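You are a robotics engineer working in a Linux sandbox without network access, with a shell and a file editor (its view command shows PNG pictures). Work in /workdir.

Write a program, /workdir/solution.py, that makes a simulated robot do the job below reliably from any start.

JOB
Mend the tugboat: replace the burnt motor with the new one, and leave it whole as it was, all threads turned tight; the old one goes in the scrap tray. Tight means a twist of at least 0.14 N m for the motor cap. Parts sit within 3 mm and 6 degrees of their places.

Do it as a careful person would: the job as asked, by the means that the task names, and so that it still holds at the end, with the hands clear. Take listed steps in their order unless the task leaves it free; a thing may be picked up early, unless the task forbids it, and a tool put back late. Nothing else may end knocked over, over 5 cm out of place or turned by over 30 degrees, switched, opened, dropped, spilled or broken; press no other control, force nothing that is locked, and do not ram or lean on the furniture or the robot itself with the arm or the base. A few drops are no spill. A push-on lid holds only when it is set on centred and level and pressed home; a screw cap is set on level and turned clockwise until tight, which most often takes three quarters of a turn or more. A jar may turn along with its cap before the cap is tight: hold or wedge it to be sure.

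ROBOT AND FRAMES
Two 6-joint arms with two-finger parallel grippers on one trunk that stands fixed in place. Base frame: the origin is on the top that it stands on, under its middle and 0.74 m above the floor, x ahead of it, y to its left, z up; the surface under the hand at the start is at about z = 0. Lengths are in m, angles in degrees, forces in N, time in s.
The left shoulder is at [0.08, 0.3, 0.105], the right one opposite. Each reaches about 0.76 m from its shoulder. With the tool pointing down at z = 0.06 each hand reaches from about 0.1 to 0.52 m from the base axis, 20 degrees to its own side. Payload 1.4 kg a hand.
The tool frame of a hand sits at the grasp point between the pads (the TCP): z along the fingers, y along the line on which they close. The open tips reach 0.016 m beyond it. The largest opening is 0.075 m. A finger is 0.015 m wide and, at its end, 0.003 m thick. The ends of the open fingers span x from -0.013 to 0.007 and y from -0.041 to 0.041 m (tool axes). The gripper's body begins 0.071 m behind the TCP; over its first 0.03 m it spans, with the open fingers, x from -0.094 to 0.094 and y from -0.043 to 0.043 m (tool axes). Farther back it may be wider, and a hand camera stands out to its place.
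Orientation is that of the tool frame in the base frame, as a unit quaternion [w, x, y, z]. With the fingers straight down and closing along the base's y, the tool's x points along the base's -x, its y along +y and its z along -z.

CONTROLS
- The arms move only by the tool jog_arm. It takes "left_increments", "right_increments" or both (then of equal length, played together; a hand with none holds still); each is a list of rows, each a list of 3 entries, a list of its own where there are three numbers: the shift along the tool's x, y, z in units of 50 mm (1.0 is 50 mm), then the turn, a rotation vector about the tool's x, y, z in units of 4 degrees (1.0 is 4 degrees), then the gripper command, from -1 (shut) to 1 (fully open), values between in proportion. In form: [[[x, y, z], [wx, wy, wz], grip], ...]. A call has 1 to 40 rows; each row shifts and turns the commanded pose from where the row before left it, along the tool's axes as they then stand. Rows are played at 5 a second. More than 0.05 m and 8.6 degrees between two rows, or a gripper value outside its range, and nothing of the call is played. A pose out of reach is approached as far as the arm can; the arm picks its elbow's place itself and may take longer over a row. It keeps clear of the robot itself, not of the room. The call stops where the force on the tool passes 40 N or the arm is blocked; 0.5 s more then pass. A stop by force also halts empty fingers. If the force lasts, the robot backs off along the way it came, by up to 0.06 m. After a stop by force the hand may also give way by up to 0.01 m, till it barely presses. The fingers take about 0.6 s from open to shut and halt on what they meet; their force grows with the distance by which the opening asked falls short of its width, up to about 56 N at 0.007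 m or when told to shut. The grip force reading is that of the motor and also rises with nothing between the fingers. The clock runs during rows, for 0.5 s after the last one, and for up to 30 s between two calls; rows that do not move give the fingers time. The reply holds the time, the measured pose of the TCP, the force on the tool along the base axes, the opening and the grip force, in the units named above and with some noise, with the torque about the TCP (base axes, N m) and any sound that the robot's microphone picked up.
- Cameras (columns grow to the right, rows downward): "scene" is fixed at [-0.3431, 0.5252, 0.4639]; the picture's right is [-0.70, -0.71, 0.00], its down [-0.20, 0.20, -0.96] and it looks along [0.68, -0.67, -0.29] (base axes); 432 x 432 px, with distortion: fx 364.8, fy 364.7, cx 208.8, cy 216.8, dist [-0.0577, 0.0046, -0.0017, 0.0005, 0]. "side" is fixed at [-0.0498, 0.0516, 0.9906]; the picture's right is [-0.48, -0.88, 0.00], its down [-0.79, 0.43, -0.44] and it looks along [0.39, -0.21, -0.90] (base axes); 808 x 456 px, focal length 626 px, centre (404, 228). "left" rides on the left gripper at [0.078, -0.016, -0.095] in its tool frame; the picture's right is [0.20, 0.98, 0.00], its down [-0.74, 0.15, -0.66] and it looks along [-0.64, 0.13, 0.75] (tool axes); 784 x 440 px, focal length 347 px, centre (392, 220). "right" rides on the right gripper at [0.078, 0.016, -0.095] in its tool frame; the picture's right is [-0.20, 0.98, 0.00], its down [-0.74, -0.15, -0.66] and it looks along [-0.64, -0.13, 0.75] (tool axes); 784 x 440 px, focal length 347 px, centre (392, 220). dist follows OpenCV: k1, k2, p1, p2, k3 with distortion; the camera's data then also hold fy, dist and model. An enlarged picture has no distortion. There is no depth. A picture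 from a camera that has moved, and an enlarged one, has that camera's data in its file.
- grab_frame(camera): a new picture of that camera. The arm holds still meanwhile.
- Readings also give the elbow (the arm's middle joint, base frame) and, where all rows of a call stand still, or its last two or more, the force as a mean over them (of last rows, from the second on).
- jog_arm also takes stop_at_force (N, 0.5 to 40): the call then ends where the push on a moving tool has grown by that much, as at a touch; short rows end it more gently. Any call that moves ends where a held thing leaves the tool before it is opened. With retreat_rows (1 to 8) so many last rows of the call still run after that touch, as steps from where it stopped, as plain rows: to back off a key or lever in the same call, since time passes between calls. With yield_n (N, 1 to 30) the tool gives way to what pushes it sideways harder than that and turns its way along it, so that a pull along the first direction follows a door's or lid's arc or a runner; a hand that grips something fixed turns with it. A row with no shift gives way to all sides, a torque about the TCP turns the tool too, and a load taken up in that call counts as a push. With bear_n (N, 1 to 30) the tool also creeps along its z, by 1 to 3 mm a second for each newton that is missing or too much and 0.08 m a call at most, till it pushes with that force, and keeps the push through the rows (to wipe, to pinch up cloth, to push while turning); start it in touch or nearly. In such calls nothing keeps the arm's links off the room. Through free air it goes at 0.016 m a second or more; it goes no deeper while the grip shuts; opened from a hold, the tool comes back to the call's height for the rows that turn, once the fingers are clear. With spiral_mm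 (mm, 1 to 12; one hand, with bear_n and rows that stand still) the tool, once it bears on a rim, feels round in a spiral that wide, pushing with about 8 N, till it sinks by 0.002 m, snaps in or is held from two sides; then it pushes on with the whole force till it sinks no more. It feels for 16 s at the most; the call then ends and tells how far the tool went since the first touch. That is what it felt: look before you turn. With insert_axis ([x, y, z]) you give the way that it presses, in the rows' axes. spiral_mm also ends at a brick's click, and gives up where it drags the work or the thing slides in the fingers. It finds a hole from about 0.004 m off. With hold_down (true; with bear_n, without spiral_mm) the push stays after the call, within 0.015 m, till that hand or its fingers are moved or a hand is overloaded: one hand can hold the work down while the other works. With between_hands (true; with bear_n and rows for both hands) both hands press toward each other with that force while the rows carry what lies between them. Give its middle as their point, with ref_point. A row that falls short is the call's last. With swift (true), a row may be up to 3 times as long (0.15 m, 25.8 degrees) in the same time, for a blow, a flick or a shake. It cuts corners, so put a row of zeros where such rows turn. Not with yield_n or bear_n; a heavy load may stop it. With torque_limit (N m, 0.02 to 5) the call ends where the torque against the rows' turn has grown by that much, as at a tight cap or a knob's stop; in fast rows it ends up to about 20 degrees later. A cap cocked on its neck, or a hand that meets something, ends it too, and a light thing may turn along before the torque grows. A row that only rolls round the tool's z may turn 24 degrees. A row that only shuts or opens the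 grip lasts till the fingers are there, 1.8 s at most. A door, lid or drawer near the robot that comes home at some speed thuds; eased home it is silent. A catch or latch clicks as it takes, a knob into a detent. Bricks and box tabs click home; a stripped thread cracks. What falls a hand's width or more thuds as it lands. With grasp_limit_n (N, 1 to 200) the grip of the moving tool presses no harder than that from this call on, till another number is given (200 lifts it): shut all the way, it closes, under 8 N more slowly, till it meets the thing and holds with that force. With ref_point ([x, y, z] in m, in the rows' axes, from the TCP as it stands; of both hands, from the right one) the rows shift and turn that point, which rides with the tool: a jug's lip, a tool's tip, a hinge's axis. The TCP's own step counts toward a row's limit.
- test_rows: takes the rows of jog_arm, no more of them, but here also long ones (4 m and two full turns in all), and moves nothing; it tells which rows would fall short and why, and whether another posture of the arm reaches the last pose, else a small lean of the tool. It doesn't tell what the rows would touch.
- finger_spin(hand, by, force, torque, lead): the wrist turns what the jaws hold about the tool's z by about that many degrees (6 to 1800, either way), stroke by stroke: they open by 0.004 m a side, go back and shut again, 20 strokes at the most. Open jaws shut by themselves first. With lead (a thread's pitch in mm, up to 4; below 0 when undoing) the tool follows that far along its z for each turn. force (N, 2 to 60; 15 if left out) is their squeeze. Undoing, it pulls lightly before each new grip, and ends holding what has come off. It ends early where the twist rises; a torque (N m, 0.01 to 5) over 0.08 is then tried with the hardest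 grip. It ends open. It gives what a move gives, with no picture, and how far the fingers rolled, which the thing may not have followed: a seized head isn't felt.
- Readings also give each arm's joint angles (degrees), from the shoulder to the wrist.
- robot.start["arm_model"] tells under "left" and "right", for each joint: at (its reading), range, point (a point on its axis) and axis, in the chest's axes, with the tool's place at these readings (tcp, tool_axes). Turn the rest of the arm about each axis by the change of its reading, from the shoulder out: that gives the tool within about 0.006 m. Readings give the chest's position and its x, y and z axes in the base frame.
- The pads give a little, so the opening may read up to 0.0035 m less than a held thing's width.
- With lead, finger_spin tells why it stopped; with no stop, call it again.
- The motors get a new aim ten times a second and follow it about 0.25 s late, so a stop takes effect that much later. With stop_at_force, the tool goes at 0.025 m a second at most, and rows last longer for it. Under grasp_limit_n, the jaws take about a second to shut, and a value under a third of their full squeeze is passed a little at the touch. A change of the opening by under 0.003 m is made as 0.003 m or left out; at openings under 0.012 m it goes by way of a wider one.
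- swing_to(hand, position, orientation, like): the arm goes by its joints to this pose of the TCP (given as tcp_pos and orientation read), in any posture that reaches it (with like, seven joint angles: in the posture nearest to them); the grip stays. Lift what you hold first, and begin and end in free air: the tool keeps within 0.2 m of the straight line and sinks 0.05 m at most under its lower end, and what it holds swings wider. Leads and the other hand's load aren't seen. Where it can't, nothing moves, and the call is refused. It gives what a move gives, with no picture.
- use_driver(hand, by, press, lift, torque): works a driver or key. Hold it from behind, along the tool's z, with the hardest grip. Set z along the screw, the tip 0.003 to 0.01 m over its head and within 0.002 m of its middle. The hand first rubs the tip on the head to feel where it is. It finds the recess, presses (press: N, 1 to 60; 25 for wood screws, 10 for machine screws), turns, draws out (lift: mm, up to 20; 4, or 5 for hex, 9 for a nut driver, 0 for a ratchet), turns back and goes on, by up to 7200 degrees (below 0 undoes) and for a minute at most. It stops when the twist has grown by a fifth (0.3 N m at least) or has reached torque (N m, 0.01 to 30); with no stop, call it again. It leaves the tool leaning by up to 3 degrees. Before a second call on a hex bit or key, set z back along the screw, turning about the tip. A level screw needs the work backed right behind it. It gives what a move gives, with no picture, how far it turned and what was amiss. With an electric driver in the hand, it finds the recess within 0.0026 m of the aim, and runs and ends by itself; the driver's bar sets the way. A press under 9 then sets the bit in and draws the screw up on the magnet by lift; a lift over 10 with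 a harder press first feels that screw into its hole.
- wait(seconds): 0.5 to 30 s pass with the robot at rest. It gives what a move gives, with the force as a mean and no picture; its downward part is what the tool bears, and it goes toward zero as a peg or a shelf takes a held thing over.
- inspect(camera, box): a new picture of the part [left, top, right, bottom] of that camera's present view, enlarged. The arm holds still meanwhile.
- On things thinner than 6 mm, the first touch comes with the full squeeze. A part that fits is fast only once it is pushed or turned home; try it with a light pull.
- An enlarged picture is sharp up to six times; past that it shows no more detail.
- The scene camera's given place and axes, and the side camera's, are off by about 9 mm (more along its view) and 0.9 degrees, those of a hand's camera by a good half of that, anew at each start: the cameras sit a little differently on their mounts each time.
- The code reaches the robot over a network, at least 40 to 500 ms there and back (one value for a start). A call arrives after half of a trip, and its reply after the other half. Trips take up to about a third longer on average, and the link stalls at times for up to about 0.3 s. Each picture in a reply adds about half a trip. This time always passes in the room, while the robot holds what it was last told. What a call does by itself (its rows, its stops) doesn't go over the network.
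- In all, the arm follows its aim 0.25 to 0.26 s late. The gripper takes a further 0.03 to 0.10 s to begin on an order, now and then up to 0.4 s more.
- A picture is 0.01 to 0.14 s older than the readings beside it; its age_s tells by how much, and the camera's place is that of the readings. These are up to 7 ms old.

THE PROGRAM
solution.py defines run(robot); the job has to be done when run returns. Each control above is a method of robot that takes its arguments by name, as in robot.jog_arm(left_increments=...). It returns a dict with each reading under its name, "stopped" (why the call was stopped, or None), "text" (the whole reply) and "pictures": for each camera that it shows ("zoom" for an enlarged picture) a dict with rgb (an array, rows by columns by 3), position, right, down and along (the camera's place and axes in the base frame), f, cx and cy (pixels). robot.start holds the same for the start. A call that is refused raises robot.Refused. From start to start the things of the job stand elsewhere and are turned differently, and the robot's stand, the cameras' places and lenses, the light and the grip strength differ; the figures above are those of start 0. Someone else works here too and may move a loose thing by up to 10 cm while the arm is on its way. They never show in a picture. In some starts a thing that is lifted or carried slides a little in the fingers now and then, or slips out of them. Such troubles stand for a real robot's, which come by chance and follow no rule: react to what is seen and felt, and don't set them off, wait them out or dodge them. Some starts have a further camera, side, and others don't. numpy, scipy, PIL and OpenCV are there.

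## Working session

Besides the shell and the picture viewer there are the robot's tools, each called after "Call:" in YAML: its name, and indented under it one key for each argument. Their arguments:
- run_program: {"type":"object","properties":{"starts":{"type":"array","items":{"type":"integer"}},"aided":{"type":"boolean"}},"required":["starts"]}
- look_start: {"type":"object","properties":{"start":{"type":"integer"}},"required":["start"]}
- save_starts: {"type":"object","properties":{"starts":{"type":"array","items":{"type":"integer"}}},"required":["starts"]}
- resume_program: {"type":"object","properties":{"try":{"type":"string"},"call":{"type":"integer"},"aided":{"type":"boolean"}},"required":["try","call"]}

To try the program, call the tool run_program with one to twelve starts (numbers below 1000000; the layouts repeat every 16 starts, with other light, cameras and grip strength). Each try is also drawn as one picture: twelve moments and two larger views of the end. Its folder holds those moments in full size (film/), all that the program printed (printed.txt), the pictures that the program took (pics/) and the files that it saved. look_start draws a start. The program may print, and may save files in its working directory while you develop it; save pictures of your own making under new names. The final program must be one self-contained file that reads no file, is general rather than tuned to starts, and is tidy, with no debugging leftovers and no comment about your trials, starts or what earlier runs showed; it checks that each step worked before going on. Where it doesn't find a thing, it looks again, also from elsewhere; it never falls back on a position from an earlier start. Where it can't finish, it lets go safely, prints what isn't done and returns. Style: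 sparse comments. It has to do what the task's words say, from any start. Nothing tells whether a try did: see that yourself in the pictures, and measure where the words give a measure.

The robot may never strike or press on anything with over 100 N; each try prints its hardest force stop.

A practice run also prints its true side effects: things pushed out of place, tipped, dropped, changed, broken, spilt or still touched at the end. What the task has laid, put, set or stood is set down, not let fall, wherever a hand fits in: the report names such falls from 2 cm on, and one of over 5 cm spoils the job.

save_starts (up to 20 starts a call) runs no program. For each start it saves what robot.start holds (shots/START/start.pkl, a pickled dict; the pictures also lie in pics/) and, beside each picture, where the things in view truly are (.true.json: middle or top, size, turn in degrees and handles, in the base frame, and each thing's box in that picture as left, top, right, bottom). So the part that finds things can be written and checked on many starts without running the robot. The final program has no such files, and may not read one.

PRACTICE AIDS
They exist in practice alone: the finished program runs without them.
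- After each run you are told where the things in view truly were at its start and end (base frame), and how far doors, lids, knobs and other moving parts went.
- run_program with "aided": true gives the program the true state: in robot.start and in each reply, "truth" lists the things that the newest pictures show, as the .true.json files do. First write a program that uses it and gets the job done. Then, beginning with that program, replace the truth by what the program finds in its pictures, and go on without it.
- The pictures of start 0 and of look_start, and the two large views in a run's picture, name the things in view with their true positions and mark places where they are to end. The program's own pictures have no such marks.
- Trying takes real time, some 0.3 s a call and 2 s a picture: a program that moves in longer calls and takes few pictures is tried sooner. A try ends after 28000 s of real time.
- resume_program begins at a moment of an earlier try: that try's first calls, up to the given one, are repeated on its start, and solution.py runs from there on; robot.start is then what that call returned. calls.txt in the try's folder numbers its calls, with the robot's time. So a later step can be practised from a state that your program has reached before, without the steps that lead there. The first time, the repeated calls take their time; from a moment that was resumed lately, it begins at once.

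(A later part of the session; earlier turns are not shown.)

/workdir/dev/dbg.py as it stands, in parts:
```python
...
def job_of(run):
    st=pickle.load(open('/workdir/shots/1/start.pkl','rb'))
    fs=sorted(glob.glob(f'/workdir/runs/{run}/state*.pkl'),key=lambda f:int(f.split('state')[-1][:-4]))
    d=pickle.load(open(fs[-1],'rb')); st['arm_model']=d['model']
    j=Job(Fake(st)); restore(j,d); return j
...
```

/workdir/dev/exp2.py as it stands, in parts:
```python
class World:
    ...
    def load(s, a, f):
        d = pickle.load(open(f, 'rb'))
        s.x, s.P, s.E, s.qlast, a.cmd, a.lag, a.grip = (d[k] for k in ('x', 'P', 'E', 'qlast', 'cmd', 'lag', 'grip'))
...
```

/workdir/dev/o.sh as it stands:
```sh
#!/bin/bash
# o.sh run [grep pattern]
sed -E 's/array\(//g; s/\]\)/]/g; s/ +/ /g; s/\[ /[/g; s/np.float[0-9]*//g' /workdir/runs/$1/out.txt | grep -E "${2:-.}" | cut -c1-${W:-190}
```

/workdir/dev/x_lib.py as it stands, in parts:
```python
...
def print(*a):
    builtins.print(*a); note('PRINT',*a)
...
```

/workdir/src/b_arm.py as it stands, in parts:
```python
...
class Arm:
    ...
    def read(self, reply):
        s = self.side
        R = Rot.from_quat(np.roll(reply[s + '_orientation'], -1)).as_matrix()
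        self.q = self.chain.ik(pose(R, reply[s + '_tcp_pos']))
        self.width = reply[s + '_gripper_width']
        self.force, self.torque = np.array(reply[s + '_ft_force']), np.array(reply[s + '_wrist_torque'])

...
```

Call:
run_program:
  starts: [100,101,102,103,104,105,106,107,108,109]

```text
start 100: the program ran to its end; ended at 751 s after 447 calls; force stops 0; side effects: none; picture: runs/046_start100/film.png
truly, at the start (base frame, m): new motor middle [0.169, 0.207, 0.018], turned 82.0 degrees; boat cabin middle [0.397, -0.01, 0.08], turned -90.0 degrees; scrap tray top [0.327, -0.195, 0.004], turned -90.0 degrees; drive link middle [0.424, 0.382, 0.017], turned -90.0 degrees; push pin middle [0.457, 0.381, 0.017], turned -90.0 degrees; drive motor middle [0.344, 0.38, 0.008], turned -94.0 degrees; link stand middle [0.437, 0.408, 0.009], turned -90.0 degrees; scrap tray middle [0.327, -0.195, 0.011], turned -90.0 degrees; drive cover middle [0.267, 0.34, 0.006], turned -87.0 degrees; drive link middle [0.424, 0.436, 0.017], turned -90.0 degrees; push pin middle [0.457, 0.435, 0.017], turned -90.0 degrees; drive motor middle [0.344, 0.44, 0.008], turned -84.0 degrees; motor stand middle [0.277, 0.15, 0.006], turned -90.0 degrees; drive cover middle [0.267, 0.43, 0.006], turned -94.0 degrees; leaflet middle [0.611, 0.058, 0.133], turned -88.0 degrees; leaflet middle [0.631, 0.58, 0.133], turned -90.0 degrees
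truly, at the end (base frame, m): new motor middle [0.397, -0.01, 0.063], turned 170.0 degrees; motor cap middle [0.397, -0.01, 0.071], turned -111.0 degrees; boat cabin middle [0.397, -0.01, 0.08], turned -90.0 degrees; burnt motor middle [0.33, -0.196, 0.022], turned -135.0 degrees; scrap tray top [0.327, -0.195, 0.004], turned -90.0 degrees; drive cover middle [0.267, 0.34, 0.006], turned -87.0 degrees; drive cover middle [0.267, 0.43, 0.006], turned -94.0 degrees; drive motor middle [0.344, 0.38, 0.008], turned -94.0 degrees; scrap tray middle [0.327, -0.195, 0.011], turned -90.0 degrees; motor stand middle [0.277, 0.15, 0.006], turned -90.0 degrees; drive motor middle [0.344, 0.44, 0.008], turned -84.0 degrees; drive link middle [0.424, 0.382, 0.017], turned -90.0 degrees; drive link middle [0.424, 0.436, 0.017], turned -90.0 degrees; push pin middle [0.457, 0.381, 0.017], turned -90.0 degrees; link stand middle [0.437, 0.408, 0.009], turned -90.0 degrees; push pin middle [0.457, 0.435, 0.017], turned -90.0 degrees
The tugboat is mended.

start 101: the program ran to its end; ended at 868 s after 552 calls; force stops 0; side effects: none; picture: runs/046_start101/film.png
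truly, at the start (base frame, m): new motor middle [0.116, 0.103, 0.018], turned 30.0 degrees; boat cabin middle [0.347, 0.04, 0.08], turned -90.0 degrees; scrap tray top [0.277, -0.145, 0.004], turned -90.0 degrees; push pin middle [0.407, 0.431, 0.017], turned -90.0 degrees; drive link middle [0.374, 0.432, 0.017], turned -90.0 degrees; link stand middle [0.387, 0.458, 0.009], turned -90.0 degrees; drive motor middle [0.294, 0.43, 0.008], turned -94.0 degrees; push pin middle [0.407, 0.485, 0.017], turned -90.0 degrees; leaflet middle [0.536, 0.119, 0.133], turned -81.0 degrees; drive link middle [0.374, 0.486, 0.017], turned -90.0 degrees; scrap tray middle [0.277, -0.145, 0.011], turned -90.0 degrees; motor stand middle [0.227, 0.2, 0.006], turned -90.0 degrees; drive cover middle [0.217, 0.39, 0.006], turned -87.0 degrees; drive cover middle [0.217, 0.48, 0.006], turned -94.0 degrees; leaflet middle [0.581, 0.63, 0.133], turned -90.0 degrees
truly, at the end (base frame, m): new motor middle [0.347, 0.04, 0.063], turned 80.0 degrees; motor cap middle [0.347, 0.04, 0.071], turned -55.0 degrees; boat cabin middle [0.347, 0.04, 0.08], turned -90.0 degrees; burnt motor middle [0.282, -0.144, 0.022], turned -116.0 degrees; scrap tray top [0.278, -0.145, 0.004], turned -90.0 degrees; drive cover middle [0.217, 0.39, 0.006], turned -87.0 degrees; motor stand middle [0.227, 0.2, 0.006], turned -90.0 degrees; drive motor middle [0.294, 0.43, 0.008], turned -94.0 degrees; scrap tray middle [0.278, -0.145, 0.011], turned -90.0 degrees; drive cover middle [0.217, 0.48, 0.006], turned -94.0 degrees; drive link middle [0.374, 0.432, 0.017], turned -90.0 degrees; link stand middle [0.387, 0.458, 0.009], turned -90.0 degrees; leaflet middle [0.536, 0.119, 0.133], turned -81.0 degrees
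Trying again: the fingers missed the burnt motor.
Trying again: the fingers missed the burnt motor.
The tugboat is mended.

start 102: the program ran to its end; ended at 699 s after 397 calls; force stops 0; side effects: none; picture: runs/046_start102/film.png
truly, at the start (base frame, m): new motor middle [0.307, 0.181, 0.018], turned 24.0 degrees; boat cabin middle [0.297, -0.01, 0.08], turned -90.0 degrees; scrap tray top [0.227, -0.195, 0.004], turned -90.0 degrees; push pin middle [0.357, 0.381, 0.017], turned -90.0 degrees; drive link middle [0.324, 0.382, 0.017], turned -90.0 degrees; scrap tray middle [0.227, -0.195, 0.011], turned -90.0 degrees; link stand middle [0.337, 0.408, 0.009], turned -90.0 degrees; push pin middle [0.357, 0.435, 0.017], turned -90.0 degrees; drive link middle [0.324, 0.436, 0.017], turned -90.0 degrees; drive motor middle [0.244, 0.38, 0.008], turned -94.0 degrees; leaflet middle [0.482, -0.136, 0.133], turned -100.0 degrees; drive motor middle [0.244, 0.44, 0.008], turned -84.0 degrees; drive cover middle [0.167, 0.34, 0.006], turned -87.0 degrees; motor stand middle [0.177, 0.15, 0.006], turned -90.0 degrees; drive cover middle [0.167, 0.43, 0.006], turned -94.0 degrees; leaflet middle [0.531, 0.58, 0.133], turned -90.0 degrees
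truly, at the end (base frame, m): new motor middle [0.297, -0.01, 0.063], turned 7.0 degrees; motor cap middle [0.297, -0.01, 0.071], turned -61.0 degrees; boat cabin middle [0.297, -0.01, 0.08], turned -90.0 degrees; burnt motor middle [0.232, -0.196, 0.022], turned -166.0 degrees; scrap tray top [0.228, -0.195, 0.004], turned -90.0 degrees; drive cover middle [0.167, 0.34, 0.006], turned -87.0 degrees; drive motor middle [0.244, 0.38, 0.008], turned -94.0 degrees; scrap tray middle [0.228, -0.195, 0.011], turned -90.0 degrees; drive link middle [0.324, 0.382, 0.017], turned -90.0 degrees; drive cover middle [0.167, 0.43, 0.006], turned -94.0 degrees; drive motor middle [0.244, 0.44, 0.008], turned -84.0 degrees; drive link middle [0.324, 0.436, 0.017], turned -90.0 degrees; motor stand middle [0.177, 0.15, 0.006], turned -90.0 degrees; link stand middle [0.337, 0.408, 0.009], turned -90.0 degrees; leaflet middle [0.482, -0.136, 0.133], turned -100.0 degrees; leaflet middle [0.531, 0.58, 0.133], turned -90.0 degrees
The tugboat is mended.

start 103: the program ran to its end; ended at 692 s after 411 calls; force stops 0; side effects: none; picture: runs/046_start103/film.png
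truly, at the start (base frame, m): new motor middle [0.391, 0.028, 0.012], turned 91.0 degrees; boat cabin middle [0.297, 0.04, 0.08], turned -90.0 degrees; scrap tray top [0.227, -0.145, 0.004], turned -90.0 degrees; push pin middle [0.357, 0.431, 0.017], turned -90.0 degrees; drive link middle [0.324, 0.432, 0.017], turned -90.0 degrees; link stand middle [0.337, 0.458, 0.009], turned -90.0 degrees; push pin middle [0.357, 0.485, 0.017], turned -90.0 degrees; drive link middle [0.324, 0.486, 0.017], turned -90.0 degrees; drive motor middle [0.244, 0.43, 0.008], turned -94.0 degrees; scrap tray middle [0.227, -0.145, 0.011], turned -90.0 degrees; leaflet middle [0.508, 0.057, 0.133], turned -94.0 degrees; motor stand middle [0.177, 0.2, 0.006], turned -90.0 degrees; drive cover middle [0.167, 0.39, 0.006], turned -87.0 degrees; leaflet middle [0.531, 0.63, 0.133], turned -90.0 degrees
truly, at the end (base frame, m): new motor middle [0.297, 0.04, 0.063], turned -71.0 degrees; motor cap middle [0.297, 0.04, 0.071], turned -21.0 degrees; boat cabin middle [0.297, 0.04, 0.08], turned -90.0 degrees; burnt motor middle [0.23, -0.146, 0.022], turned -167.0 degrees; scrap tray top [0.23, -0.142, 0.004], turned -90.0 degrees; drive cover middle [0.167, 0.39, 0.006], turned -87.0 degrees; motor stand middle [0.177, 0.2, 0.006], turned -90.0 degrees; drive motor middle [0.244, 0.43, 0.008], turned -94.0 degrees; drive link middle [0.324, 0.432, 0.017], turned -90.0 degrees; scrap tray middle [0.23, -0.142, 0.011], turned -90.0 degrees; link stand middle [0.337, 0.458, 0.009], turned -90.0 degrees; drive link middle [0.324, 0.486, 0.017], turned -90.0 degrees; leaflet middle [0.512, 0.058, 0.133], turned -93.0 degrees
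The tugboat is mended.

start 104: the program ran to its end; ended at 771 s after 403 calls; force stops 0; side effects: none; picture: runs/046_start104/film.png
truly, at the start (base frame, m): new motor middle [0.082, 0.009, 0.018], turned 37.0 degrees; boat cabin middle [0.247, 0.04, 0.08], turned -90.0 degrees; scrap tray top [0.177, -0.145, 0.004], turned -90.0 degrees; push pin middle [0.307, 0.431, 0.017], turned -90.0 degrees; drive link middle [0.274, 0.432, 0.017], turned -90.0 degrees; link stand middle [0.287, 0.458, 0.009], turned -90.0 degrees; drive link middle [0.274, 0.486, 0.017], turned -90.0 degrees; drive motor middle [0.194, 0.43, 0.008], turned -94.0 degrees; scrap tray middle [0.177, -0.145, 0.011], turned -90.0 degrees; leaflet middle [0.485, -0.01, 0.133], turned -87.0 degrees; drive motor middle [0.194, 0.49, 0.008], turned -84.0 degrees; motor stand middle [0.127, 0.2, 0.006], turned -90.0 degrees; drive cover middle [0.117, 0.39, 0.006], turned -87.0 degrees; leaflet middle [0.481, 0.63, 0.133], turned -90.0 degrees; drive cover middle [0.117, 0.48, 0.006], turned -94.0 degrees
truly, at the end (base frame, m): new motor middle [0.247, 0.04, 0.063], turned 20.0 degrees; motor cap middle [0.247, 0.04, 0.071], turned -53.0 degrees; boat cabin middle [0.247, 0.04, 0.08], turned -90.0 degrees; burnt motor middle [0.175, -0.143, 0.022], turned -104.0 degrees; scrap tray top [0.177, -0.143, 0.004], turned -90.0 degrees; drive link middle [0.274, 0.432, 0.017], turned -90.0 degrees; drive motor middle [0.194, 0.43, 0.008], turned -94.0 degrees; drive cover middle [0.117, 0.39, 0.006], turned -87.0 degrees; motor stand middle [0.127, 0.2, 0.006], turned -90.0 degrees; link stand middle [0.287, 0.458, 0.009], turned -90.0 degrees; scrap tray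 middle [0.177, -0.143, 0.011], turned -90.0 degrees; drive link middle [0.274, 0.486, 0.017], turned -90.0 degrees; drive motor middle [0.194, 0.49, 0.008], turned -84.0 degrees; drive cover middle [0.117, 0.48, 0.006], turned -94.0 degrees; leaflet middle [0.485, -0.01, 0.133], turned -87.0 degrees; leaflet middle [0.481, 0.63, 0.133], turned -90.0 degrees
Trying again: the hand would meet the robot.
Trying again: the hand would meet the robot.
The tugboat is mended.

start 105: the program ran to its end; ended at 680 s after 381 calls; force stops 0; side effects: none; picture: runs/046_start105/film.png
truly, at the start (base frame, m): new motor middle [0.278, 0.133, 0.018], turned 121.0 degrees; boat cabin middle [0.347, 0.04, 0.08], turned -90.0 degrees; scrap tray top [0.277, -0.145, 0.004], turned -90.0 degrees; push pin middle [0.407, 0.431, 0.017], turned -90.0 degrees; drive link middle [0.374, 0.432, 0.017], turned -90.0 degrees; link stand middle [0.387, 0.458, 0.009], turned -90.0 degrees; drive motor middle [0.294, 0.43, 0.008], turned -94.0 degrees; push pin middle [0.407, 0.485, 0.017], turned -90.0 degrees; drive link middle [0.374, 0.486, 0.017], turned -90.0 degrees; motor stand middle [0.227, 0.2, 0.006], turned -90.0 degrees; scrap tray middle [0.277, -0.145, 0.011], turned -90.0 degrees; drive cover middle [0.217, 0.39, 0.006], turned -87.0 degrees; leaflet middle [0.554, 0.078, 0.133], turned -90.0 degrees; drive cover middle [0.217, 0.48, 0.006], turned -94.0 degrees; leaflet middle [0.581, 0.63, 0.133], turned -90.0 degrees
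truly, at the end (base frame, m): new motor middle [0.347, 0.04, 0.063], turned 123.0 degrees; motor cap middle [0.347, 0.04, 0.071], turned -55.0 degrees; boat cabin middle [0.347, 0.04, 0.08], turned -90.0 degrees; burnt motor middle [0.283, -0.142, 0.022], turned -150.0 degrees; scrap tray top [0.277, -0.145, 0.004], turned -90.0 degrees; drive cover middle [0.217, 0.39, 0.006], turned -87.0 degrees; motor stand middle [0.227, 0.2, 0.006], turned -90.0 degrees; drive motor middle [0.294, 0.43, 0.008], turned -94.0 degrees; scrap tray middle [0.277, -0.145, 0.011], turned -90.0 degrees; drive cover middle [0.217, 0.48, 0.006], turned -94.0 degrees; drive link middle [0.374, 0.432, 0.017], turned -90.0 degrees; push pin middle [0.407, 0.431, 0.017], turned -90.0 degrees; link stand middle [0.387, 0.458, 0.009], turned -90.0 degrees; leaflet middle [0.554, 0.078, 0.133], turned -90.0 degrees
Trying again: the cap is not where it was.
The tugboat is mended.

start 106: the program ran to its end; ended at 792 s after 386 calls; force stops 0; side effects: none; picture: runs/046_start106/film.png
truly, at the start (base frame, m): new motor middle [0.355, 0.186, 0.012], turned 174.0 degrees; boat cabin middle [0.347, 0.04, 0.08], turned -90.0 degrees; scrap tray top [0.277, -0.145, 0.004], turned -90.0 degrees; push pin middle [0.407, 0.431, 0.017], turned -90.0 degrees; drive link middle [0.374, 0.432, 0.017], turned -90.0 degrees; link stand middle [0.387, 0.458, 0.009], turned -90.0 degrees; leaflet middle [0.53, 0.133, 0.133], turned -90.0 degrees; drive motor middle [0.294, 0.43, 0.008], turned -94.0 degrees; push pin middle [0.407, 0.485, 0.017], turned -90.0 degrees; drive link middle [0.374, 0.486, 0.017], turned -90.0 degrees; scrap tray middle [0.277, -0.145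, 0.011], turned -90.0 degrees; motor stand middle [0.227, 0.2, 0.006], turned -90.0 degrees; drive cover middle [0.217, 0.39, 0.006], turned -87.0 degrees; drive motor middle [0.294, 0.49, 0.008], turned -84.0 degrees; drive cover middle [0.217, 0.48, 0.006], turned -94.0 degrees; leaflet middle [0.581, 0.63, 0.133], turned -90.0 degrees
truly, at the end (base frame, m): new motor middle [0.347, 0.04, 0.063], turned 95.0 degrees; motor cap middle [0.347, 0.04, 0.071], turned -82.0 degrees; boat cabin middle [0.347, 0.04, 0.08], turned -90.0 degrees; burnt motor middle [0.282, -0.144, 0.022], turned -149.0 degrees; scrap tray top [0.277, -0.145, 0.004], turned -90.0 degrees; drive cover middle [0.217, 0.39, 0.006], turned -87.0 degrees; motor stand middle [0.227, 0.2, 0.006], turned -90.0 degrees; drive motor middle [0.294, 0.43, 0.008], turned -94.0 degrees; scrap tray middle [0.277, -0.145, 0.011], turned -90.0 degrees; drive cover middle [0.217, 0.48, 0.006], turned -94.0 degrees; drive link middle [0.374, 0.432, 0.017], turned -90.0 degrees; drive motor middle [0.294, 0.49, 0.008], turned -84.0 degrees; push pin middle [0.407, 0.431, 0.017], turned -90.0 degrees; drive link middle [0.374, 0.486, 0.017], turned -90.0 degrees; link stand middle [0.387, 0.458, 0.009], turned -90.0 degrees; push pin middle [0.407, 0.485, 0.017], turned -90.0 degrees
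The tugboat is mended.

start 107: the program ran to its end; ended at 808 s after 443 calls; force stops 0; side effects: none; picture: runs/046_start107/film.png
truly, at the start (base frame, m): new motor middle [0.375, 0.164, 0.018], turned -129.0 degrees; boat cabin middle [0.397, -0.01, 0.08], turned -90.0 degrees; scrap tray top [0.327, -0.195, 0.004], turned -90.0 degrees; drive link middle [0.424, 0.382, 0.017], turned -90.0 degrees; push pin middle [0.457, 0.381, 0.017], turned -90.0 degrees; drive motor middle [0.344, 0.38, 0.008], turned -94.0 degrees; link stand middle [0.437, 0.408, 0.009], turned -90.0 degrees; scrap tray middle [0.327, -0.195, 0.011], turned -90.0 degrees; drive link middle [0.424, 0.436, 0.017], turned -90.0 degrees; drive cover middle [0.267, 0.34, 0.006], turned -87.0 degrees; push pin middle [0.457, 0.435, 0.017], turned -90.0 degrees; drive motor middle [0.344, 0.44, 0.008], turned -84.0 degrees; motor stand middle [0.277, 0.15, 0.006], turned -90.0 degrees; drive cover middle [0.267, 0.43, 0.006], turned -94.0 degrees; leaflet middle [0.602, -0.085, 0.133], turned -91.0 degrees; leaflet middle [0.631, 0.58, 0.133], turned -90.0 degrees
truly, at the end (base frame, m): new motor middle [0.397, -0.01, 0.063], turned -158.0 degrees; motor cap middle [0.397, -0.01, 0.071], turned 10.0 degrees; boat cabin middle [0.397, -0.01, 0.08], turned -90.0 degrees; burnt motor middle [0.334, -0.196, 0.022], turned -136.0 degrees; scrap tray top [0.329, -0.194, 0.004], turned -90.0 degrees; drive cover middle [0.267, 0.34, 0.006], turned -87.0 degrees; drive cover middle [0.267, 0.43, 0.006], turned -94.0 degrees; scrap tray middle [0.329, -0.194, 0.011], turned -90.0 degrees; drive motor middle [0.344, 0.38, 0.008], turned -94.0 degrees; motor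 stand middle [0.277, 0.15, 0.006], turned -90.0 degrees; drive motor middle [0.344, 0.44, 0.008], turned -84.0 degrees; drive link middle [0.424, 0.382, 0.017], turned -90.0 degrees; drive link middle [0.424, 0.436, 0.017], turned -90.0 degrees; push pin middle [0.457, 0.381, 0.017], turned -90.0 degrees; link stand middle [0.437, 0.408, 0.009], turned -90.0 degrees; leaflet middle [0.602, -0.085, 0.133], turned -91.0 degrees
The tugboat is mended.

start 108: the program ran to its end; ended at 737 s after 380 calls; force stops 0; side effects: none; picture: runs/046_start108/film.png
truly, at the start (base frame, m): new motor middle [0.215, 0.01, 0.018], turned 7.0 degrees; boat cabin middle [0.397, 0.09, 0.08], turned -90.0 degrees; scrap tray top [0.327, -0.095, 0.004], turned -90.0 degrees; motor stand middle [0.277, 0.25, 0.006], turned -90.0 degrees; drive link middle [0.424, 0.482, 0.017], turned -90.0 degrees; push pin middle [0.457, 0.481, 0.017], turned -90.0 degrees; drive motor middle [0.344, 0.48, 0.008], turned -94.0 degrees; scrap tray middle [0.327, -0.095, 0.011], turned -90.0 degrees; link stand middle [0.437, 0.508, 0.009], turned -90.0 degrees; drive link middle [0.424, 0.536, 0.017], turned -90.0 degrees; push pin middle [0.457, 0.535, 0.017], turned -90.0 degrees; drive motor middle [0.344, 0.54, 0.008], turned -84.0 degrees; drive cover middle [0.267, 0.53, 0.006], turned -94.0 degrees; leaflet middle [0.596, 0.045, 0.133], turned -95.0 degrees; leaflet middle [0.631, 0.68, 0.133], turned -90.0 degrees
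truly, at the end (base frame, m): new motor middle [0.397, 0.09, 0.063], turned -36.0 degrees; motor cap middle [0.397, 0.09, 0.071], turned -8.0 degrees; boat cabin middle [0.397, 0.09, 0.08], turned -90.0 degrees; burnt motor middle [0.329, -0.098, 0.022], turned -150.0 degrees; scrap tray top [0.327, -0.095, 0.004], turned -90.0 degrees; motor stand middle [0.277, 0.25, 0.006], turned -90.0 degrees; drive cover middle [0.267, 0.53, 0.006], turned -94.0 degrees; scrap tray middle [0.327, -0.095, 0.011], turned -90.0 degrees; drive link middle [0.424, 0.482, 0.017], turned -90.0 degrees; drive motor middle [0.344, 0.54, 0.008], turned -84.0 degrees; link stand middle [0.437, 0.508, 0.009], turned -90.0 degrees; drive link middle [0.424, 0.536, 0.017], turned -90.0 degrees
The tugboat is mended.

start 109: the program ran to its end; ended at 750 s after 436 calls; force stops 0; side effects: none; picture: runs/046_start109/film.png
truly, at the start (base frame, m): new motor middle [0.301, 0.113, 0.012], turned 92.0 degrees; boat cabin middle [0.397, 0.09, 0.08], turned -90.0 degrees; scrap tray top [0.327, -0.095, 0.004], turned -90.0 degrees; motor stand middle [0.277, 0.25, 0.006], turned -90.0 degrees; drive link middle [0.424, 0.482, 0.017], turned -90.0 degrees; push pin middle [0.457, 0.481, 0.017], turned -90.0 degrees; drive motor middle [0.344, 0.48, 0.008], turned -94.0 degrees; drive cover middle [0.267, 0.44, 0.006], turned -87.0 degrees; leaflet middle [0.607, 0.167, 0.133], turned -94.0 degrees; scrap tray middle [0.327, -0.095, 0.011], turned -90.0 degrees; link stand middle [0.437, 0.508, 0.009], turned -90.0 degrees; drive link middle [0.424, 0.536, 0.017], turned -90.0 degrees; push pin middle [0.457, 0.535, 0.017], turned -90.0 degrees; drive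 motor middle [0.344, 0.54, 0.008], turned -84.0 degrees; drive cover middle [0.267, 0.53, 0.006], turned -94.0 degrees; leaflet middle [0.631, 0.68, 0.133], turned -90.0 degrees
truly, at the end (base frame, m): new motor middle [0.397, 0.09, 0.063], turned -154.0 degrees; motor cap middle [0.397, 0.09, 0.071], turned -64.0 degrees; boat cabin middle [0.397, 0.09, 0.08], turned -90.0 degrees; burnt motor middle [0.332, -0.102, 0.022], turned -135.0 degrees; scrap tray top [0.327, -0.095, 0.004], turned -90.0 degrees; motor stand middle [0.277, 0.25, 0.006], turned -90.0 degrees; drive cover middle [0.267, 0.44, 0.006], turned -87.0 degrees; drive motor middle [0.344, 0.48, 0.008], turned -94.0 degrees; scrap tray middle [0.327, -0.095, 0.011], turned -90.0 degrees; drive cover middle [0.267, 0.53, 0.006], turned -94.0 degrees; drive motor middle [0.344, 0.54, 0.008], turned -84.0 degrees; link stand middle [0.437, 0.508, 0.009], turned -90.0 degrees; drive link middle [0.424, 0.536, 0.017], turned -90.0 degrees; leaflet middle [0.607, 0.167, 0.133], turned -94.0 degrees
Trying again: the cap is not where it was.
The tugboat is mended.
```

```bash
cd /workdir; cp -r src src_046; W=170 dev/o.sh 046_start101 | awk -F'[][]' '{print}' | grep -n "STEP\|PRINT" ; W=170 dev/o.sh 046_start101 | sed -n '/STEP put the burnt/,/STEP put the new/p' | head -70
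```

```text
1:[0] STEP find the boat, the tray and the new motor
18:[13] STEP take the cabin off
53:[50] STEP take the cap off
169:[186] STEP put the burnt motor in the tray
196:[215] PRINT Trying again: the fingers missed the burnt motor.
222:[245] PRINT Trying again: the fingers missed the burnt motor.
251:[280] STEP put the new motor in
287:[318] STEP screw the cap on tight
457:[509] STEP put the cabin back
498:[551] PRINT The tugboat is mended.
[186] STEP put the burnt motor in the tray
[186] real 348 cpu 29
[186] choose burnt motor right 10 1 1.4 1.0 25
[190] see boat 0.77 322 [6.9 0.8 -2.4 -7.7 -18.4 14.4]
[191] measure burnt motor 0.74 90 [-0.3 0.4 -0.6 -6.3 -7.9 0.5]
[193] see boat 0.79 374 [0.5 0.3 -0. -0.5 0.1 -2.1]
[194] measure burnt motor 0.72 87 [-0.2 0.1 0. -0.7 0.7 0.7]
[194] steer burnt motor [-0.52 -3.87 -0.25] 0.7
[196] see boat 0.79 377 [-0.3 0.2 0.1 0. 1.4 0.5]
[197] measure burnt motor 0.74 88 [-0.1 0.1 -0.1 -0.9 0.5 0.3]
[197] steer burnt motor [-0.06 -2.33 -0.02] 0.2
[199] see boat 0.75 417 [0.1 0.3 -0.1 1.9 -1.4 -1.4]
[200] measure burnt motor 0.73 85 [-0.1 0. 0.3 1.1 -0.9 0.2]
[200] steer burnt motor [0.99 -0.52 2.38] 0.4
[202] see boat 0.77 429 [-0. 0. 0. -0.2 0.5 0.4]
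[203] measure burnt motor 0.74 88 [0.1 -0.1 0. 0.1 -0. 0.6]
[203] steer burnt motor [-0.85 1.63 3.75] 0.4
[205] see boat 0.78 413 [-0.2 -0.6 0. 0.7 -0.7 1.6]
[206] measure burnt motor 0.78 93 [0.1 -0. -0. 1.2 2.2 0.3]
[206] steer burnt motor [-1.69 0.14 -2.46] 0.3
[208] see boat 0.77 414 [0. -0. -0.3 -1.6 0.5 -0.1]
[209] measure burnt motor 0.73 85 [-0.1 0.1 -0. -3.3 -2.1 -0.3]
[209] steer burnt motor [0.18 -1.49 -2.33] 0.2
[211] see boat 0.74 417 [0.1 0. 0.1 -0.5 -0.2 0.9]
[212] measure burnt motor 0.78 91 [-0.1 0. 0.1 3.9 2. -0.2]
[212] steer burnt motor [2.8 1.75 5.66] 0.5
[213] clasp burnt motor 0.0316 0.0242
[215] PRINT Trying again: the fingers missed the burnt motor.
[217] choose burnt motor right 13 1 1.4 1.0 25
[220] see boat 0.78 240 [2.6 -0.1 -0.8 -3.6 -1.6 1.6]
[221] measure burnt motor 0.72 87 [-0.3 -0.7 -0.7 7.9 -7.2 -0.1]
[223] see boat 0.75 340 [-1.4 -1.4 -0.1 0.1 -0.7 2.8]
[224] measure burnt motor 0.7 85 [0. -0. 0.4 -0.6 3.4 0.6]
[224] steer burnt motor [-4.35 1.93 1.51] 0.1
[226] see boat 0.72 322 [-0.1 -0.1 0.1 0.4 1.9 0.9]
[227] measure burnt motor 0.71 84 [-0.2 0. -0.1 0.5 0.5 0.3]
[227] steer burnt motor [1.57 0.57 3. ] 0.6
[229] see boat 0.75 361 [-0.2 0.3 0.2 -1.2 1.2 -0.9]
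[230] measure burnt motor 0.83 97 [0.5 -0.1 0.5 -5.6 3.2 -0.1]
[230] steer burnt motor [1.55 0.02 5.55] 0.7
[232] see boat 0.73 341 [-0.3 -0.6 -0.2 -0.3 -0. 2. ]
[233] measure burnt motor 0.76 88 [0.2 -0. 0.1 -0.3 -0.2 0. ]
[233] steer burnt motor [0.39 3.25 0.58] 0.4
[235] see boat 0.76 357 [0.6 1. 0. 0.7 -0.7 -2.7]
[236] measure burnt motor 0.8 93 [0.1 -0.1 0. -4.5 1.6 0.1]
[236] steer burnt motor [-0.41 -1.24 -2.28] 0.4
[238] see boat 0.75 359 [-0.1 -0.8 -0.2 -1.4 -0.2 0.5]
[239] measure burnt motor 0.52 63 [0.5 0.2 1.3 8.4 -14.8 1. ]
[239] steer burnt motor [-1.51 -2.28 -6.08] 0.8
[241] see boat 0.73 345 [-0.2 -0.1 -0.1 1.3 0.7 2.9]
[242] measure burnt motor 0.78 91 [0.1 0.1 0.1 2.8 0.4 -0.2]
[242] steer burnt motor [0.72 0.94 2.35] 0.4
[243] clasp burnt motor 0.0309 0.024
[245] PRINT Trying again: the fingers missed the burnt motor.
[247] choose burnt motor right 7 1 1.4 1.0 25
[250] see boat 0.8 407 [1.2 -0.1 -0.2 1.7 -5.9 -1.9]
[251] measure burnt motor 0.74 91 [0.4 0.2 0.1 -7.2 -0.1 0.9]
[253] see boat 0.82 458 [-0.1 -0.1 -0. -0.2 0.3 -0.2]
[254] measure burnt motor 0.78 93 [-0.1 0.6 -0.3 -2.2 0.7 -0. ]
[254] steer burnt motor [0.14 0.99 0.99] 0.3
[256] see boat 0.82 598 [-0.2 0.1 0.1 1. -1. 2.7]
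[257] measure burnt motor 0.78 91 [-0.2 0.2 0.1 2.2 3.2 -0.3]
[257] steer burnt motor [1.38 -0.79 -1.45] 0.6
[259] see boat 0.82 590 [1.2 1.6 0.1 -0.4 1. -4.2]
[260] measure burnt motor 0.74 86 [0. 0.2 -0.1 -2.2 0.8 0.1]
[260] steer burnt motor [2.06 -2.01 -0.42] 0.4
[262] see boat 0.82 601 [-0.7 -0.9 -0.1 0.4 0.3 1.9]
[263] measure burnt motor 0.74 87 [0. 0.1 -0. 2.1 -1.5 0.2]
[263] steer burnt motor [0.33 1.1 1.97] 0.4
[265] see boat 0.81 539 [-0.4 -0.6 0.2 0.9 -1.2 1.8]
```

View /workdir/runs/046_start103/film.png

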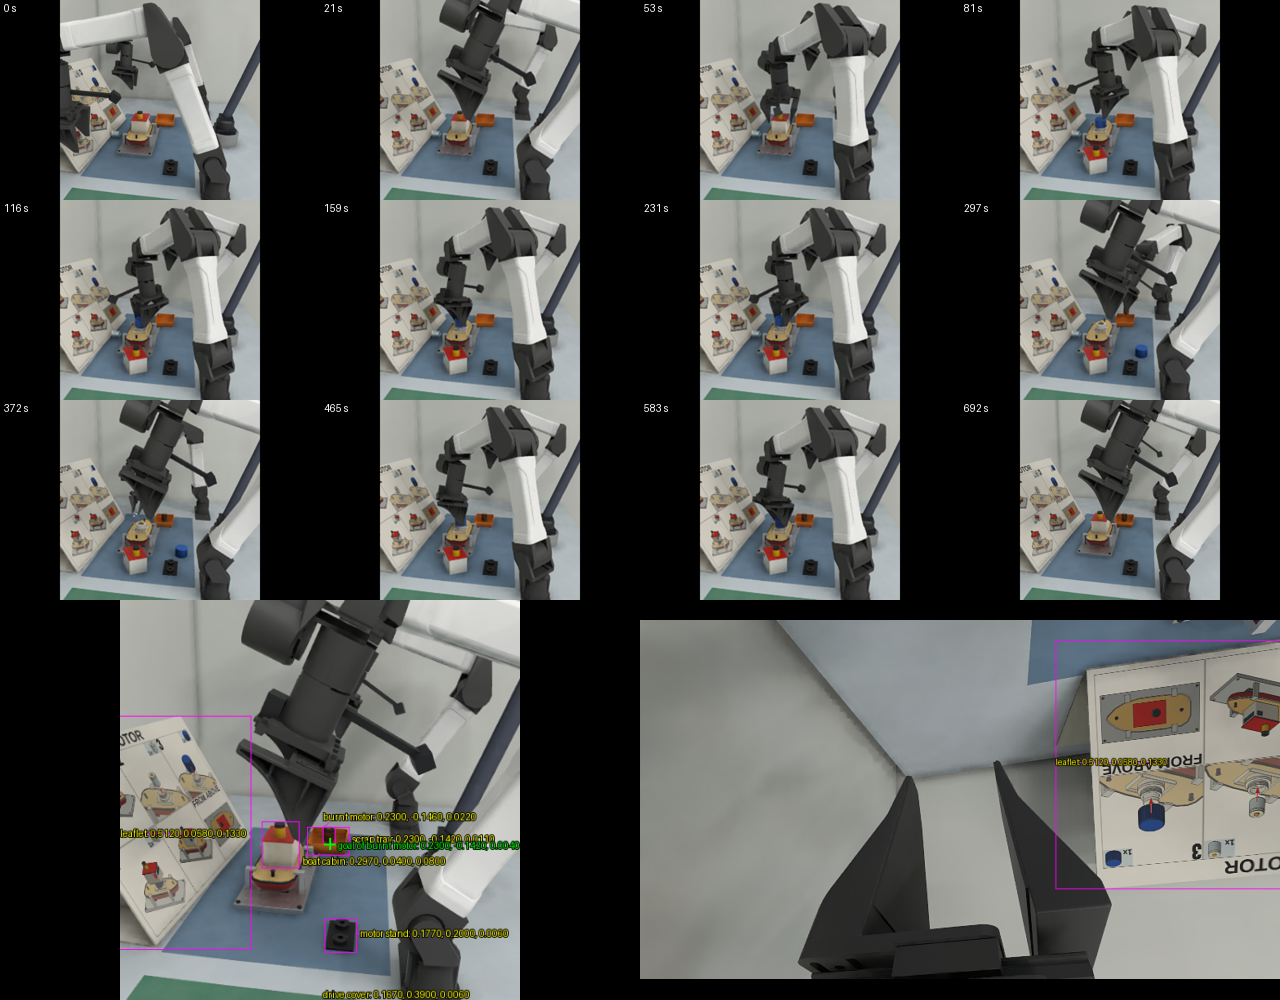

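```bash
cd /workdir; sed -n 1,60p dev/dbg.py; ls dev | tr '\n' ' '
```

```text
import json,pickle,glob,os,time,warnings
KEEP=[]; QUIET=False
def note(*a,keep=None):
    if keep is not None: KEEP.append(keep); del KEEP[:-30]
    elif not QUIET: print(*a)
for _n in sorted(glob.glob('/workdir/src/[a-y]_*.py')): exec(compile(open(_n).read(),_n,'exec'))
from PIL import Image
np.set_printoptions(precision=2,suppress=True,linewidth=200,legacy='1.25')
warnings.simplefilter('ignore')
def load_run(d):
    d=d if os.path.isdir(d) else '/workdir/runs/'+d
    log=pickle.load(open(d+'/log.pkl','rb'))
    files=sorted((f for f in glob.glob(d+'/pics/*.png') if not os.path.basename(f).startswith('000')),key=lambda f:int(os.path.basename(f).split('_')[0]))
    n=sum(len(l['r']['pictures']) for l in log); files=files[-n:]
    out=[];last=None;k=0
    for l in log:
        if 'left_tcp_pos' in l['r']: last=l['r']
        for c,p in l['r']['pictures'].items():
            p=dict(p); p['file']=files[k]; k+=1
            out.append((l,last,p))
    return log,out
def rgb(p): return np.array(Image.open(p['file']).convert('RGB'))
def paint(view,scale=1):
    o=(np.clip(view.img/np.percentile(view.img,99),0,1)**0.8*255).astype('uint8')
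    return cv2.resize(o,None,fx=scale,fy=scale,interpolation=cv2.INTER_CUBIC)
def draw(k,width=None):
    fit,view,outline,good=k; scale=(width or view.size[0])/view.size[0]; o=paint(view,scale)
    for p,g in zip(view.pixels(apply(fit.T,outline.points)),good):
        cv2.circle(o,tuple(((p+0.5)*scale*16-8).astype(int)),16,(0,255,0) if g else (255,0,255),-1,cv2.LINE_AA,4)
    return o
def wire(o,view,scene,scale=1,col=(0,255,255)):
    for s,T in scene:
        P=apply(T,s.v)
        if P[:,2].min()<0.001: continue
        hull=cv2.convexHull(((view.pixels(P)+0.5)*scale-0.5).astype('f4'))
        cv2.polylines(o,[(hull*16).astype('i4')],True,col,1,cv2.LINE_AA,4)
def sheet(ims,cols,out='/tmp/a.png'):
    h=max(i.shape[0] for i in ims);w=max(i.shape[1] for i in ims)
    M=np.zeros((h*((len(ims)+cols-1)//cols),w*cols,3),'uint8')
    for k,i in enumerate(ims): M[h*(k//cols):h*(k//cols)+i.shape[0],w*(k%cols):w*(k%cols)+i.shape[1]]=i
    Image.fromarray(M).save(out)
def truth(n):
    out={}
    for f in glob.glob(f'/workdir/shots/{n}/pics/*.true.json'):
        for t in json.load(open(f))['things']: out[t['name']]=t
    return out
class Fake:
    def __init__(s,start): s.start=start; s.Refused=Exception
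def restore(j,d):
    every=j.things+j.arms; at=lambda i: None if i is None else every[i]
    for a,x in zip(j.arms,d['arms']): a.__dict__.update(x); a.load=at(x['load'])
    for t,(on,local,last) in zip(j.things,d['things']): t.on,t.local,t.last=at(on),local,last
    j.doubt,j.busy,j.fixtures=d['doubt'],at(d['busy']),[(Solid(v*1000),T) for v,T in d['fixtures']]
    j.boat.model=j.boat.hull if d.get('open',j.cabin.on is not j.boat or j.old.on is not j.boat) else Boat().model
    if 'seen' in d: j.chart.seen,j.chart.bare=d['seen'],d['bare']
def job_of(run):
    st=pickle.load(open('/workdir/shots/1/start.pkl','rb'))
    fs=sorted(glob.glob(f'/workdir/runs/{run}/state*.pkl'),key=lambda f:int(f.split('state')[-1][:-4]))
    d=pickle.load(open(fs[-1],'rb')); st['arm_model']=d['model']
    j=Job(Fake(st)); restore(j,d); return j
arm.py armmodel.py at.sh ba.py ba2.py boatviews.pkl ctx.sh dbg.py e1.py e10.py e11.py e12.py e13.py e14.py e15.py e16.py e17.py e18.py e19.py e2.py e20.py e21.py e22.py e3.py e30.py e31.py e4.py e5.py e6.py e7.py e8.py e9.py ed.py exp2.py explib.py final.sh fpar.json k1.py k2.py k3.py k4.py k5.py kin.py mk.sh model.py o.sh out.txt par.json par2.json r1.py r2.py sh.py t1.py t10.py t11.py t12.py t13.py t14.py t2.py t3.py t4.py t5.py t6.py t7.py t8.py t9.py u1.py u2.py v1.py v2.py v3.py v4.py vis.py w1.py w2.py w3.py w4.py w5.py w6.py w7.py w8.py w9.py x_lib.py 
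```

```bash
cd /workdir; for s in 100 101 102 103 104 105 106 107 108 109; do echo -n "$s: "; W=300 dev/o.sh 046_start$s 'steer' | python3 -c "
import sys,re,numpy as np
L=[[float(x) for x in re.findall(r'-?\d+\.?\d*',l.split('[',2)[2])[:3]] for l in sys.stdin]
L=np.array(L); print(len(L), np.sqrt((L**2).mean(0)).round(2), np.median(abs(L),0).round(2))"; done; W=170 dev/o.sh 046_start104 | grep -B12 PRINT | head -60
```

```text
100: 68 [1.42 1.23 2.9 ] [0.86 0.57 1.52]
101: 105 [1.46 1.69 2.62] [0.98 1.21 1.68]
102: 57 [0.97 1.17 1.79] [0.73 0.83 1.03]
103: 53 [1.26 1.16 1.54] [0.84 0.76 0.97]
104: 54 [1.21 1.   1.64] [0.77 0.69 0.94]
105: 43 [1.12 0.73 1.51] [0.73 0.64 1.06]
106: 45 [0.77 1.03 1.74] [0.48 0.81 0.89]
107: 71 [1.17 1.28 3.23] [0.81 0.81 1.5 ]
108: 50 [1.12 0.9  2.94] [0.58 0.62 1.26]
109: 61 [1.14 0.94 2.08] [0.95 0.57 1.19]
[155] target burnt motor 1.0 [172.05 -150.17 3.93]
[157] see tray 0.9 138 [2.2 1.5 0.2 1.8 -2.5 -0.1]
[158] measure burnt motor 0.9 132 [0.1 0. -0.1 1.1 -5.2 0.6]
[161] set burnt motor [-0.85 -2.55 -1.89 -3.72 10.65 0.58] [-1.1 -2.7 13.4]
[164] see burnt motor 0.92 171 [-0.6 -1.1 -1.4 -15.9 15.5 -1.2]
[164] STEP put the new motor in
[164] real 332 cpu 31
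[164] choose new motor right 10 0 8.9 8.0 1
[168] see new motor 0.67 172 [2. 6.4 1.8 15.1 -1.5 2.7]
[170] see new motor 0.68 173 [-0.4 0.1 0. 1.4 2.8 -1. ]
[170] steer new motor [-0.46 0.31 -0.32] 0.3
[171] robot: right hand out of reach, approached as far as the arm can: row 2 (row 2: the arm would meet the robot's body; short by 0.005 m and 0.0 degrees)
[171] PRINT Trying again: the hand would meet the robot.
[173] choose new motor left 2 4 10.3 7.8 1
[175] miss [1.52 -0.14 -1.02 0.28 1.56 1.1 ]
[177] see new motor 0.89 220 [-6.7 -7.4 0.6 -5.6 12.2 6. ]
[179] see new motor 0.89 217 [-0.6 -0.6 -0.3 -4. 1. 0.3]
[179] steer new motor [-0.14 0.06 -4.27] 1.3
[180] robot: left hand out of reach, approached as far as the arm can: row 1 (row 1: the arm would meet the robot's body; short by 0.007 m and 1.0 degrees)
[180] PRINT Trying again: the hand would meet the robot.
--
[390] insert cabin pressed 0.9 [0.4 0.4 7.5]
[392] see boat 0.79 175 [-0.1 1.1 0.2 1.3 0.7 -0.7]
[393] measure cabin 0.89 282 [0. 0. -0. -0.5 0.1 -0.6]
[393] insert cabin lowered 0.9 [1. 1.2 7.8]
[394] press 14 [-0.7 -0.4 12.5] [-0.11 -0.02 -0.02] 
[395] press 18 [-1.9 -2.8 15.1] [-0.04 -0.11 -0.06] 
[396] press 22 [-1.4 -1.7 19.5] [-0.01 -0.11 -0.07] 
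[397] robot: heard: snap
[397] press 26 [-1.2 -3.7 22.7] [0.32 -0.38 -0.1 ] heard: snap
[401] see boat 0.94 174 [0.2 0.3 0.4 -0.4 0. -0.4]
[402] measure cabin 0.99 278 [-0.5 -0.3 -0.9 -6.6 -4.7 2. ]
[402] seated cabin [-0.51 -0.31 -0.65 -6.6 -4.72 2.05]
[402] PRINT The tugboat is mended.
```

```bash
cd /workdir; cat > dev/m1.py <<'E'
import sys; exec(open('/workdir/dev/dbg.py').read())
run,a,b=sys.argv[1],int(sys.argv[2]),int(sys.argv[3])
log=pickle.load(open(f'/workdir/runs/{run}/log.pkl','rb')); j=job_of(run)
for l in log:
    if a<=l['n']<=b:
        if l['name']=='jog_arm':
            side='right' if 'right_increments' in l['kw'] else 'left'; arm=j.arms[side=='left']; arm.read(l['r'])
            print(l['n'],side,len(l['kw'][side+'_increments']),'q',arm.q,'F',arm.force,arm.width)
        elif l['state'] and l['name']=='inspect':
            s=l['state']['arms'][side=='left']
            print('     aim-q',s['aim']-s['q'],'lag',s['lag'],'way',s['way'],'b+d',s['bias']+s['drift'])
E
python3 dev/m1.py 046_start101 187 213; W=170 dev/o.sh 046_start101 miss | head -20
```

```text
187 right 3 q [  0.14 -30.48 105.15  81.79  89.5    0.25] F [ 1.2 -0.5  2.4] 0.0422
188 left 11 q [ -0.21 -30.56 106.01  81.12  89.67  -0.26] F [-1.8 -2.2 -2.2] 0.0602
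189 right 21 q [ 47.51  20.73  83.26  49.5   83.19 -10.77] F [-2.  -3.5 -1.2] 0.0422
     aim-q [ 0.16  0.18 -0.11 -0.17  0.03  0.18] lag [0.41 0.96 0.98 1.34 1.08 0.7 ] way [ 1.  1. -1. -1. -1. -1.] b+d [-0.94  0.33 -1.09 -2.46  0.4   0.15]
192 right 6 q [ 47.48  22.32  84.61  46.44  83.1  -11.88] F [1.1 1.2 1. ] 0.0422
     aim-q [-0.11 -0.07  0.07  0.17 -0.04  0.05] lag [0.41 0.96 1.02 1.34 1.06 0.72] way [ 1.  1.  1. -1.  1.  1.] b+d [-0.86  0.36 -1.12 -2.44  0.39  0.08]
195 right 7 q [ 47.35  22.34  84.58  46.66  83.07 -11.6 ] F [-1.2 -1.8 -0.8] 0.0422
     aim-q [-0.08 -0.07  0.06  0.11 -0.04 -0.03] lag [0.41 0.96 1.02 1.34 1.06 0.72] way [ 1.  1.  1. -1.  1.  1.] b+d [-0.83  0.35 -1.12 -2.38  0.47  0.1 ]
198 right 7 q [ 47.26  22.92  89.08  42.09  82.99 -11.74] F [ 0.5 -0.1  0.6] 0.0422
     aim-q [-0.06 -0.11  0.03 -0.01 -0.04  0.  ] lag [0.41 0.96 1.02 1.34 1.06 0.72] way [ 1.  1.  1. -1.  1.  1.] b+d [-0.89  0.36 -1.13 -2.31  0.27  0.02]
201 right 7 q [ 46.92  22.92  89.36  41.88  82.99 -11.92] F [0.2 0.3 0. ] 0.0422
     aim-q [ 0.08 -0.11 -0.09  0.06  0.03  0.09] lag [0.41 0.96 1.02 1.34 1.06 0.72] way [ 1.  1.  1. -1.  1.  1.] b+d [-0.87  0.36 -1.13 -2.29  0.32  0.04]
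204 right 7 q [ 47.03  22.43  88.85  42.23  83.   -11.73] F [-1.4 -2.2 -1.5] 0.0422
     aim-q [ 0.03  0.04  0.11 -0.07  0.    0.01] lag [0.41 0.96 1.02 1.34 1.06 0.72] way [ 1.  1.  1. -1.  1.  1.] b+d [-0.97  0.41 -1.18 -2.29  0.28  0.06]
207 right 6 q [ 47.3   22.53  88.79  42.25  82.92 -11.71] F [-1.  -1.1 -0.3] 0.0422
     aim-q [-0.03 -0.01  0.16 -0.09  0.04 -0.01] lag [0.41 0.96 1.02 1.34 1.06 0.72] way [ 1.  1.  1. -1.  1.  1.] b+d [-0.92  0.36 -1.17 -2.3   0.37  0.06]
210 right 6 q [ 47.31  22.46  90.42  41.34  83.12 -11.57] F [0.8 1.  0.2] 0.0422
     aim-q [-0.05  0.04 -0.17  0.17 -0.06 -0.06] lag [0.41 0.96 1.02 1.34 1.06 0.72] way [ 1.  1.  1. -1.  1.  1.] b+d [-0.89  0.36 -1.11 -2.37  0.43  0.12]
213 right 7 q [ 47.29  22.45  90.48  41.2   83.5  -11.67] F [-0.9 -1.   0.3] 0.0316
[28] miss [-0.01 -0.6 1.68 -0.83 0.04 0.07]
[52] miss [0.1 0.01 1.63 -1.03 -0.12 -0.1 ]
[215] PRINT Trying again: the fingers missed the burnt motor.
[245] PRINT Trying again: the fingers missed the burnt motor.
```

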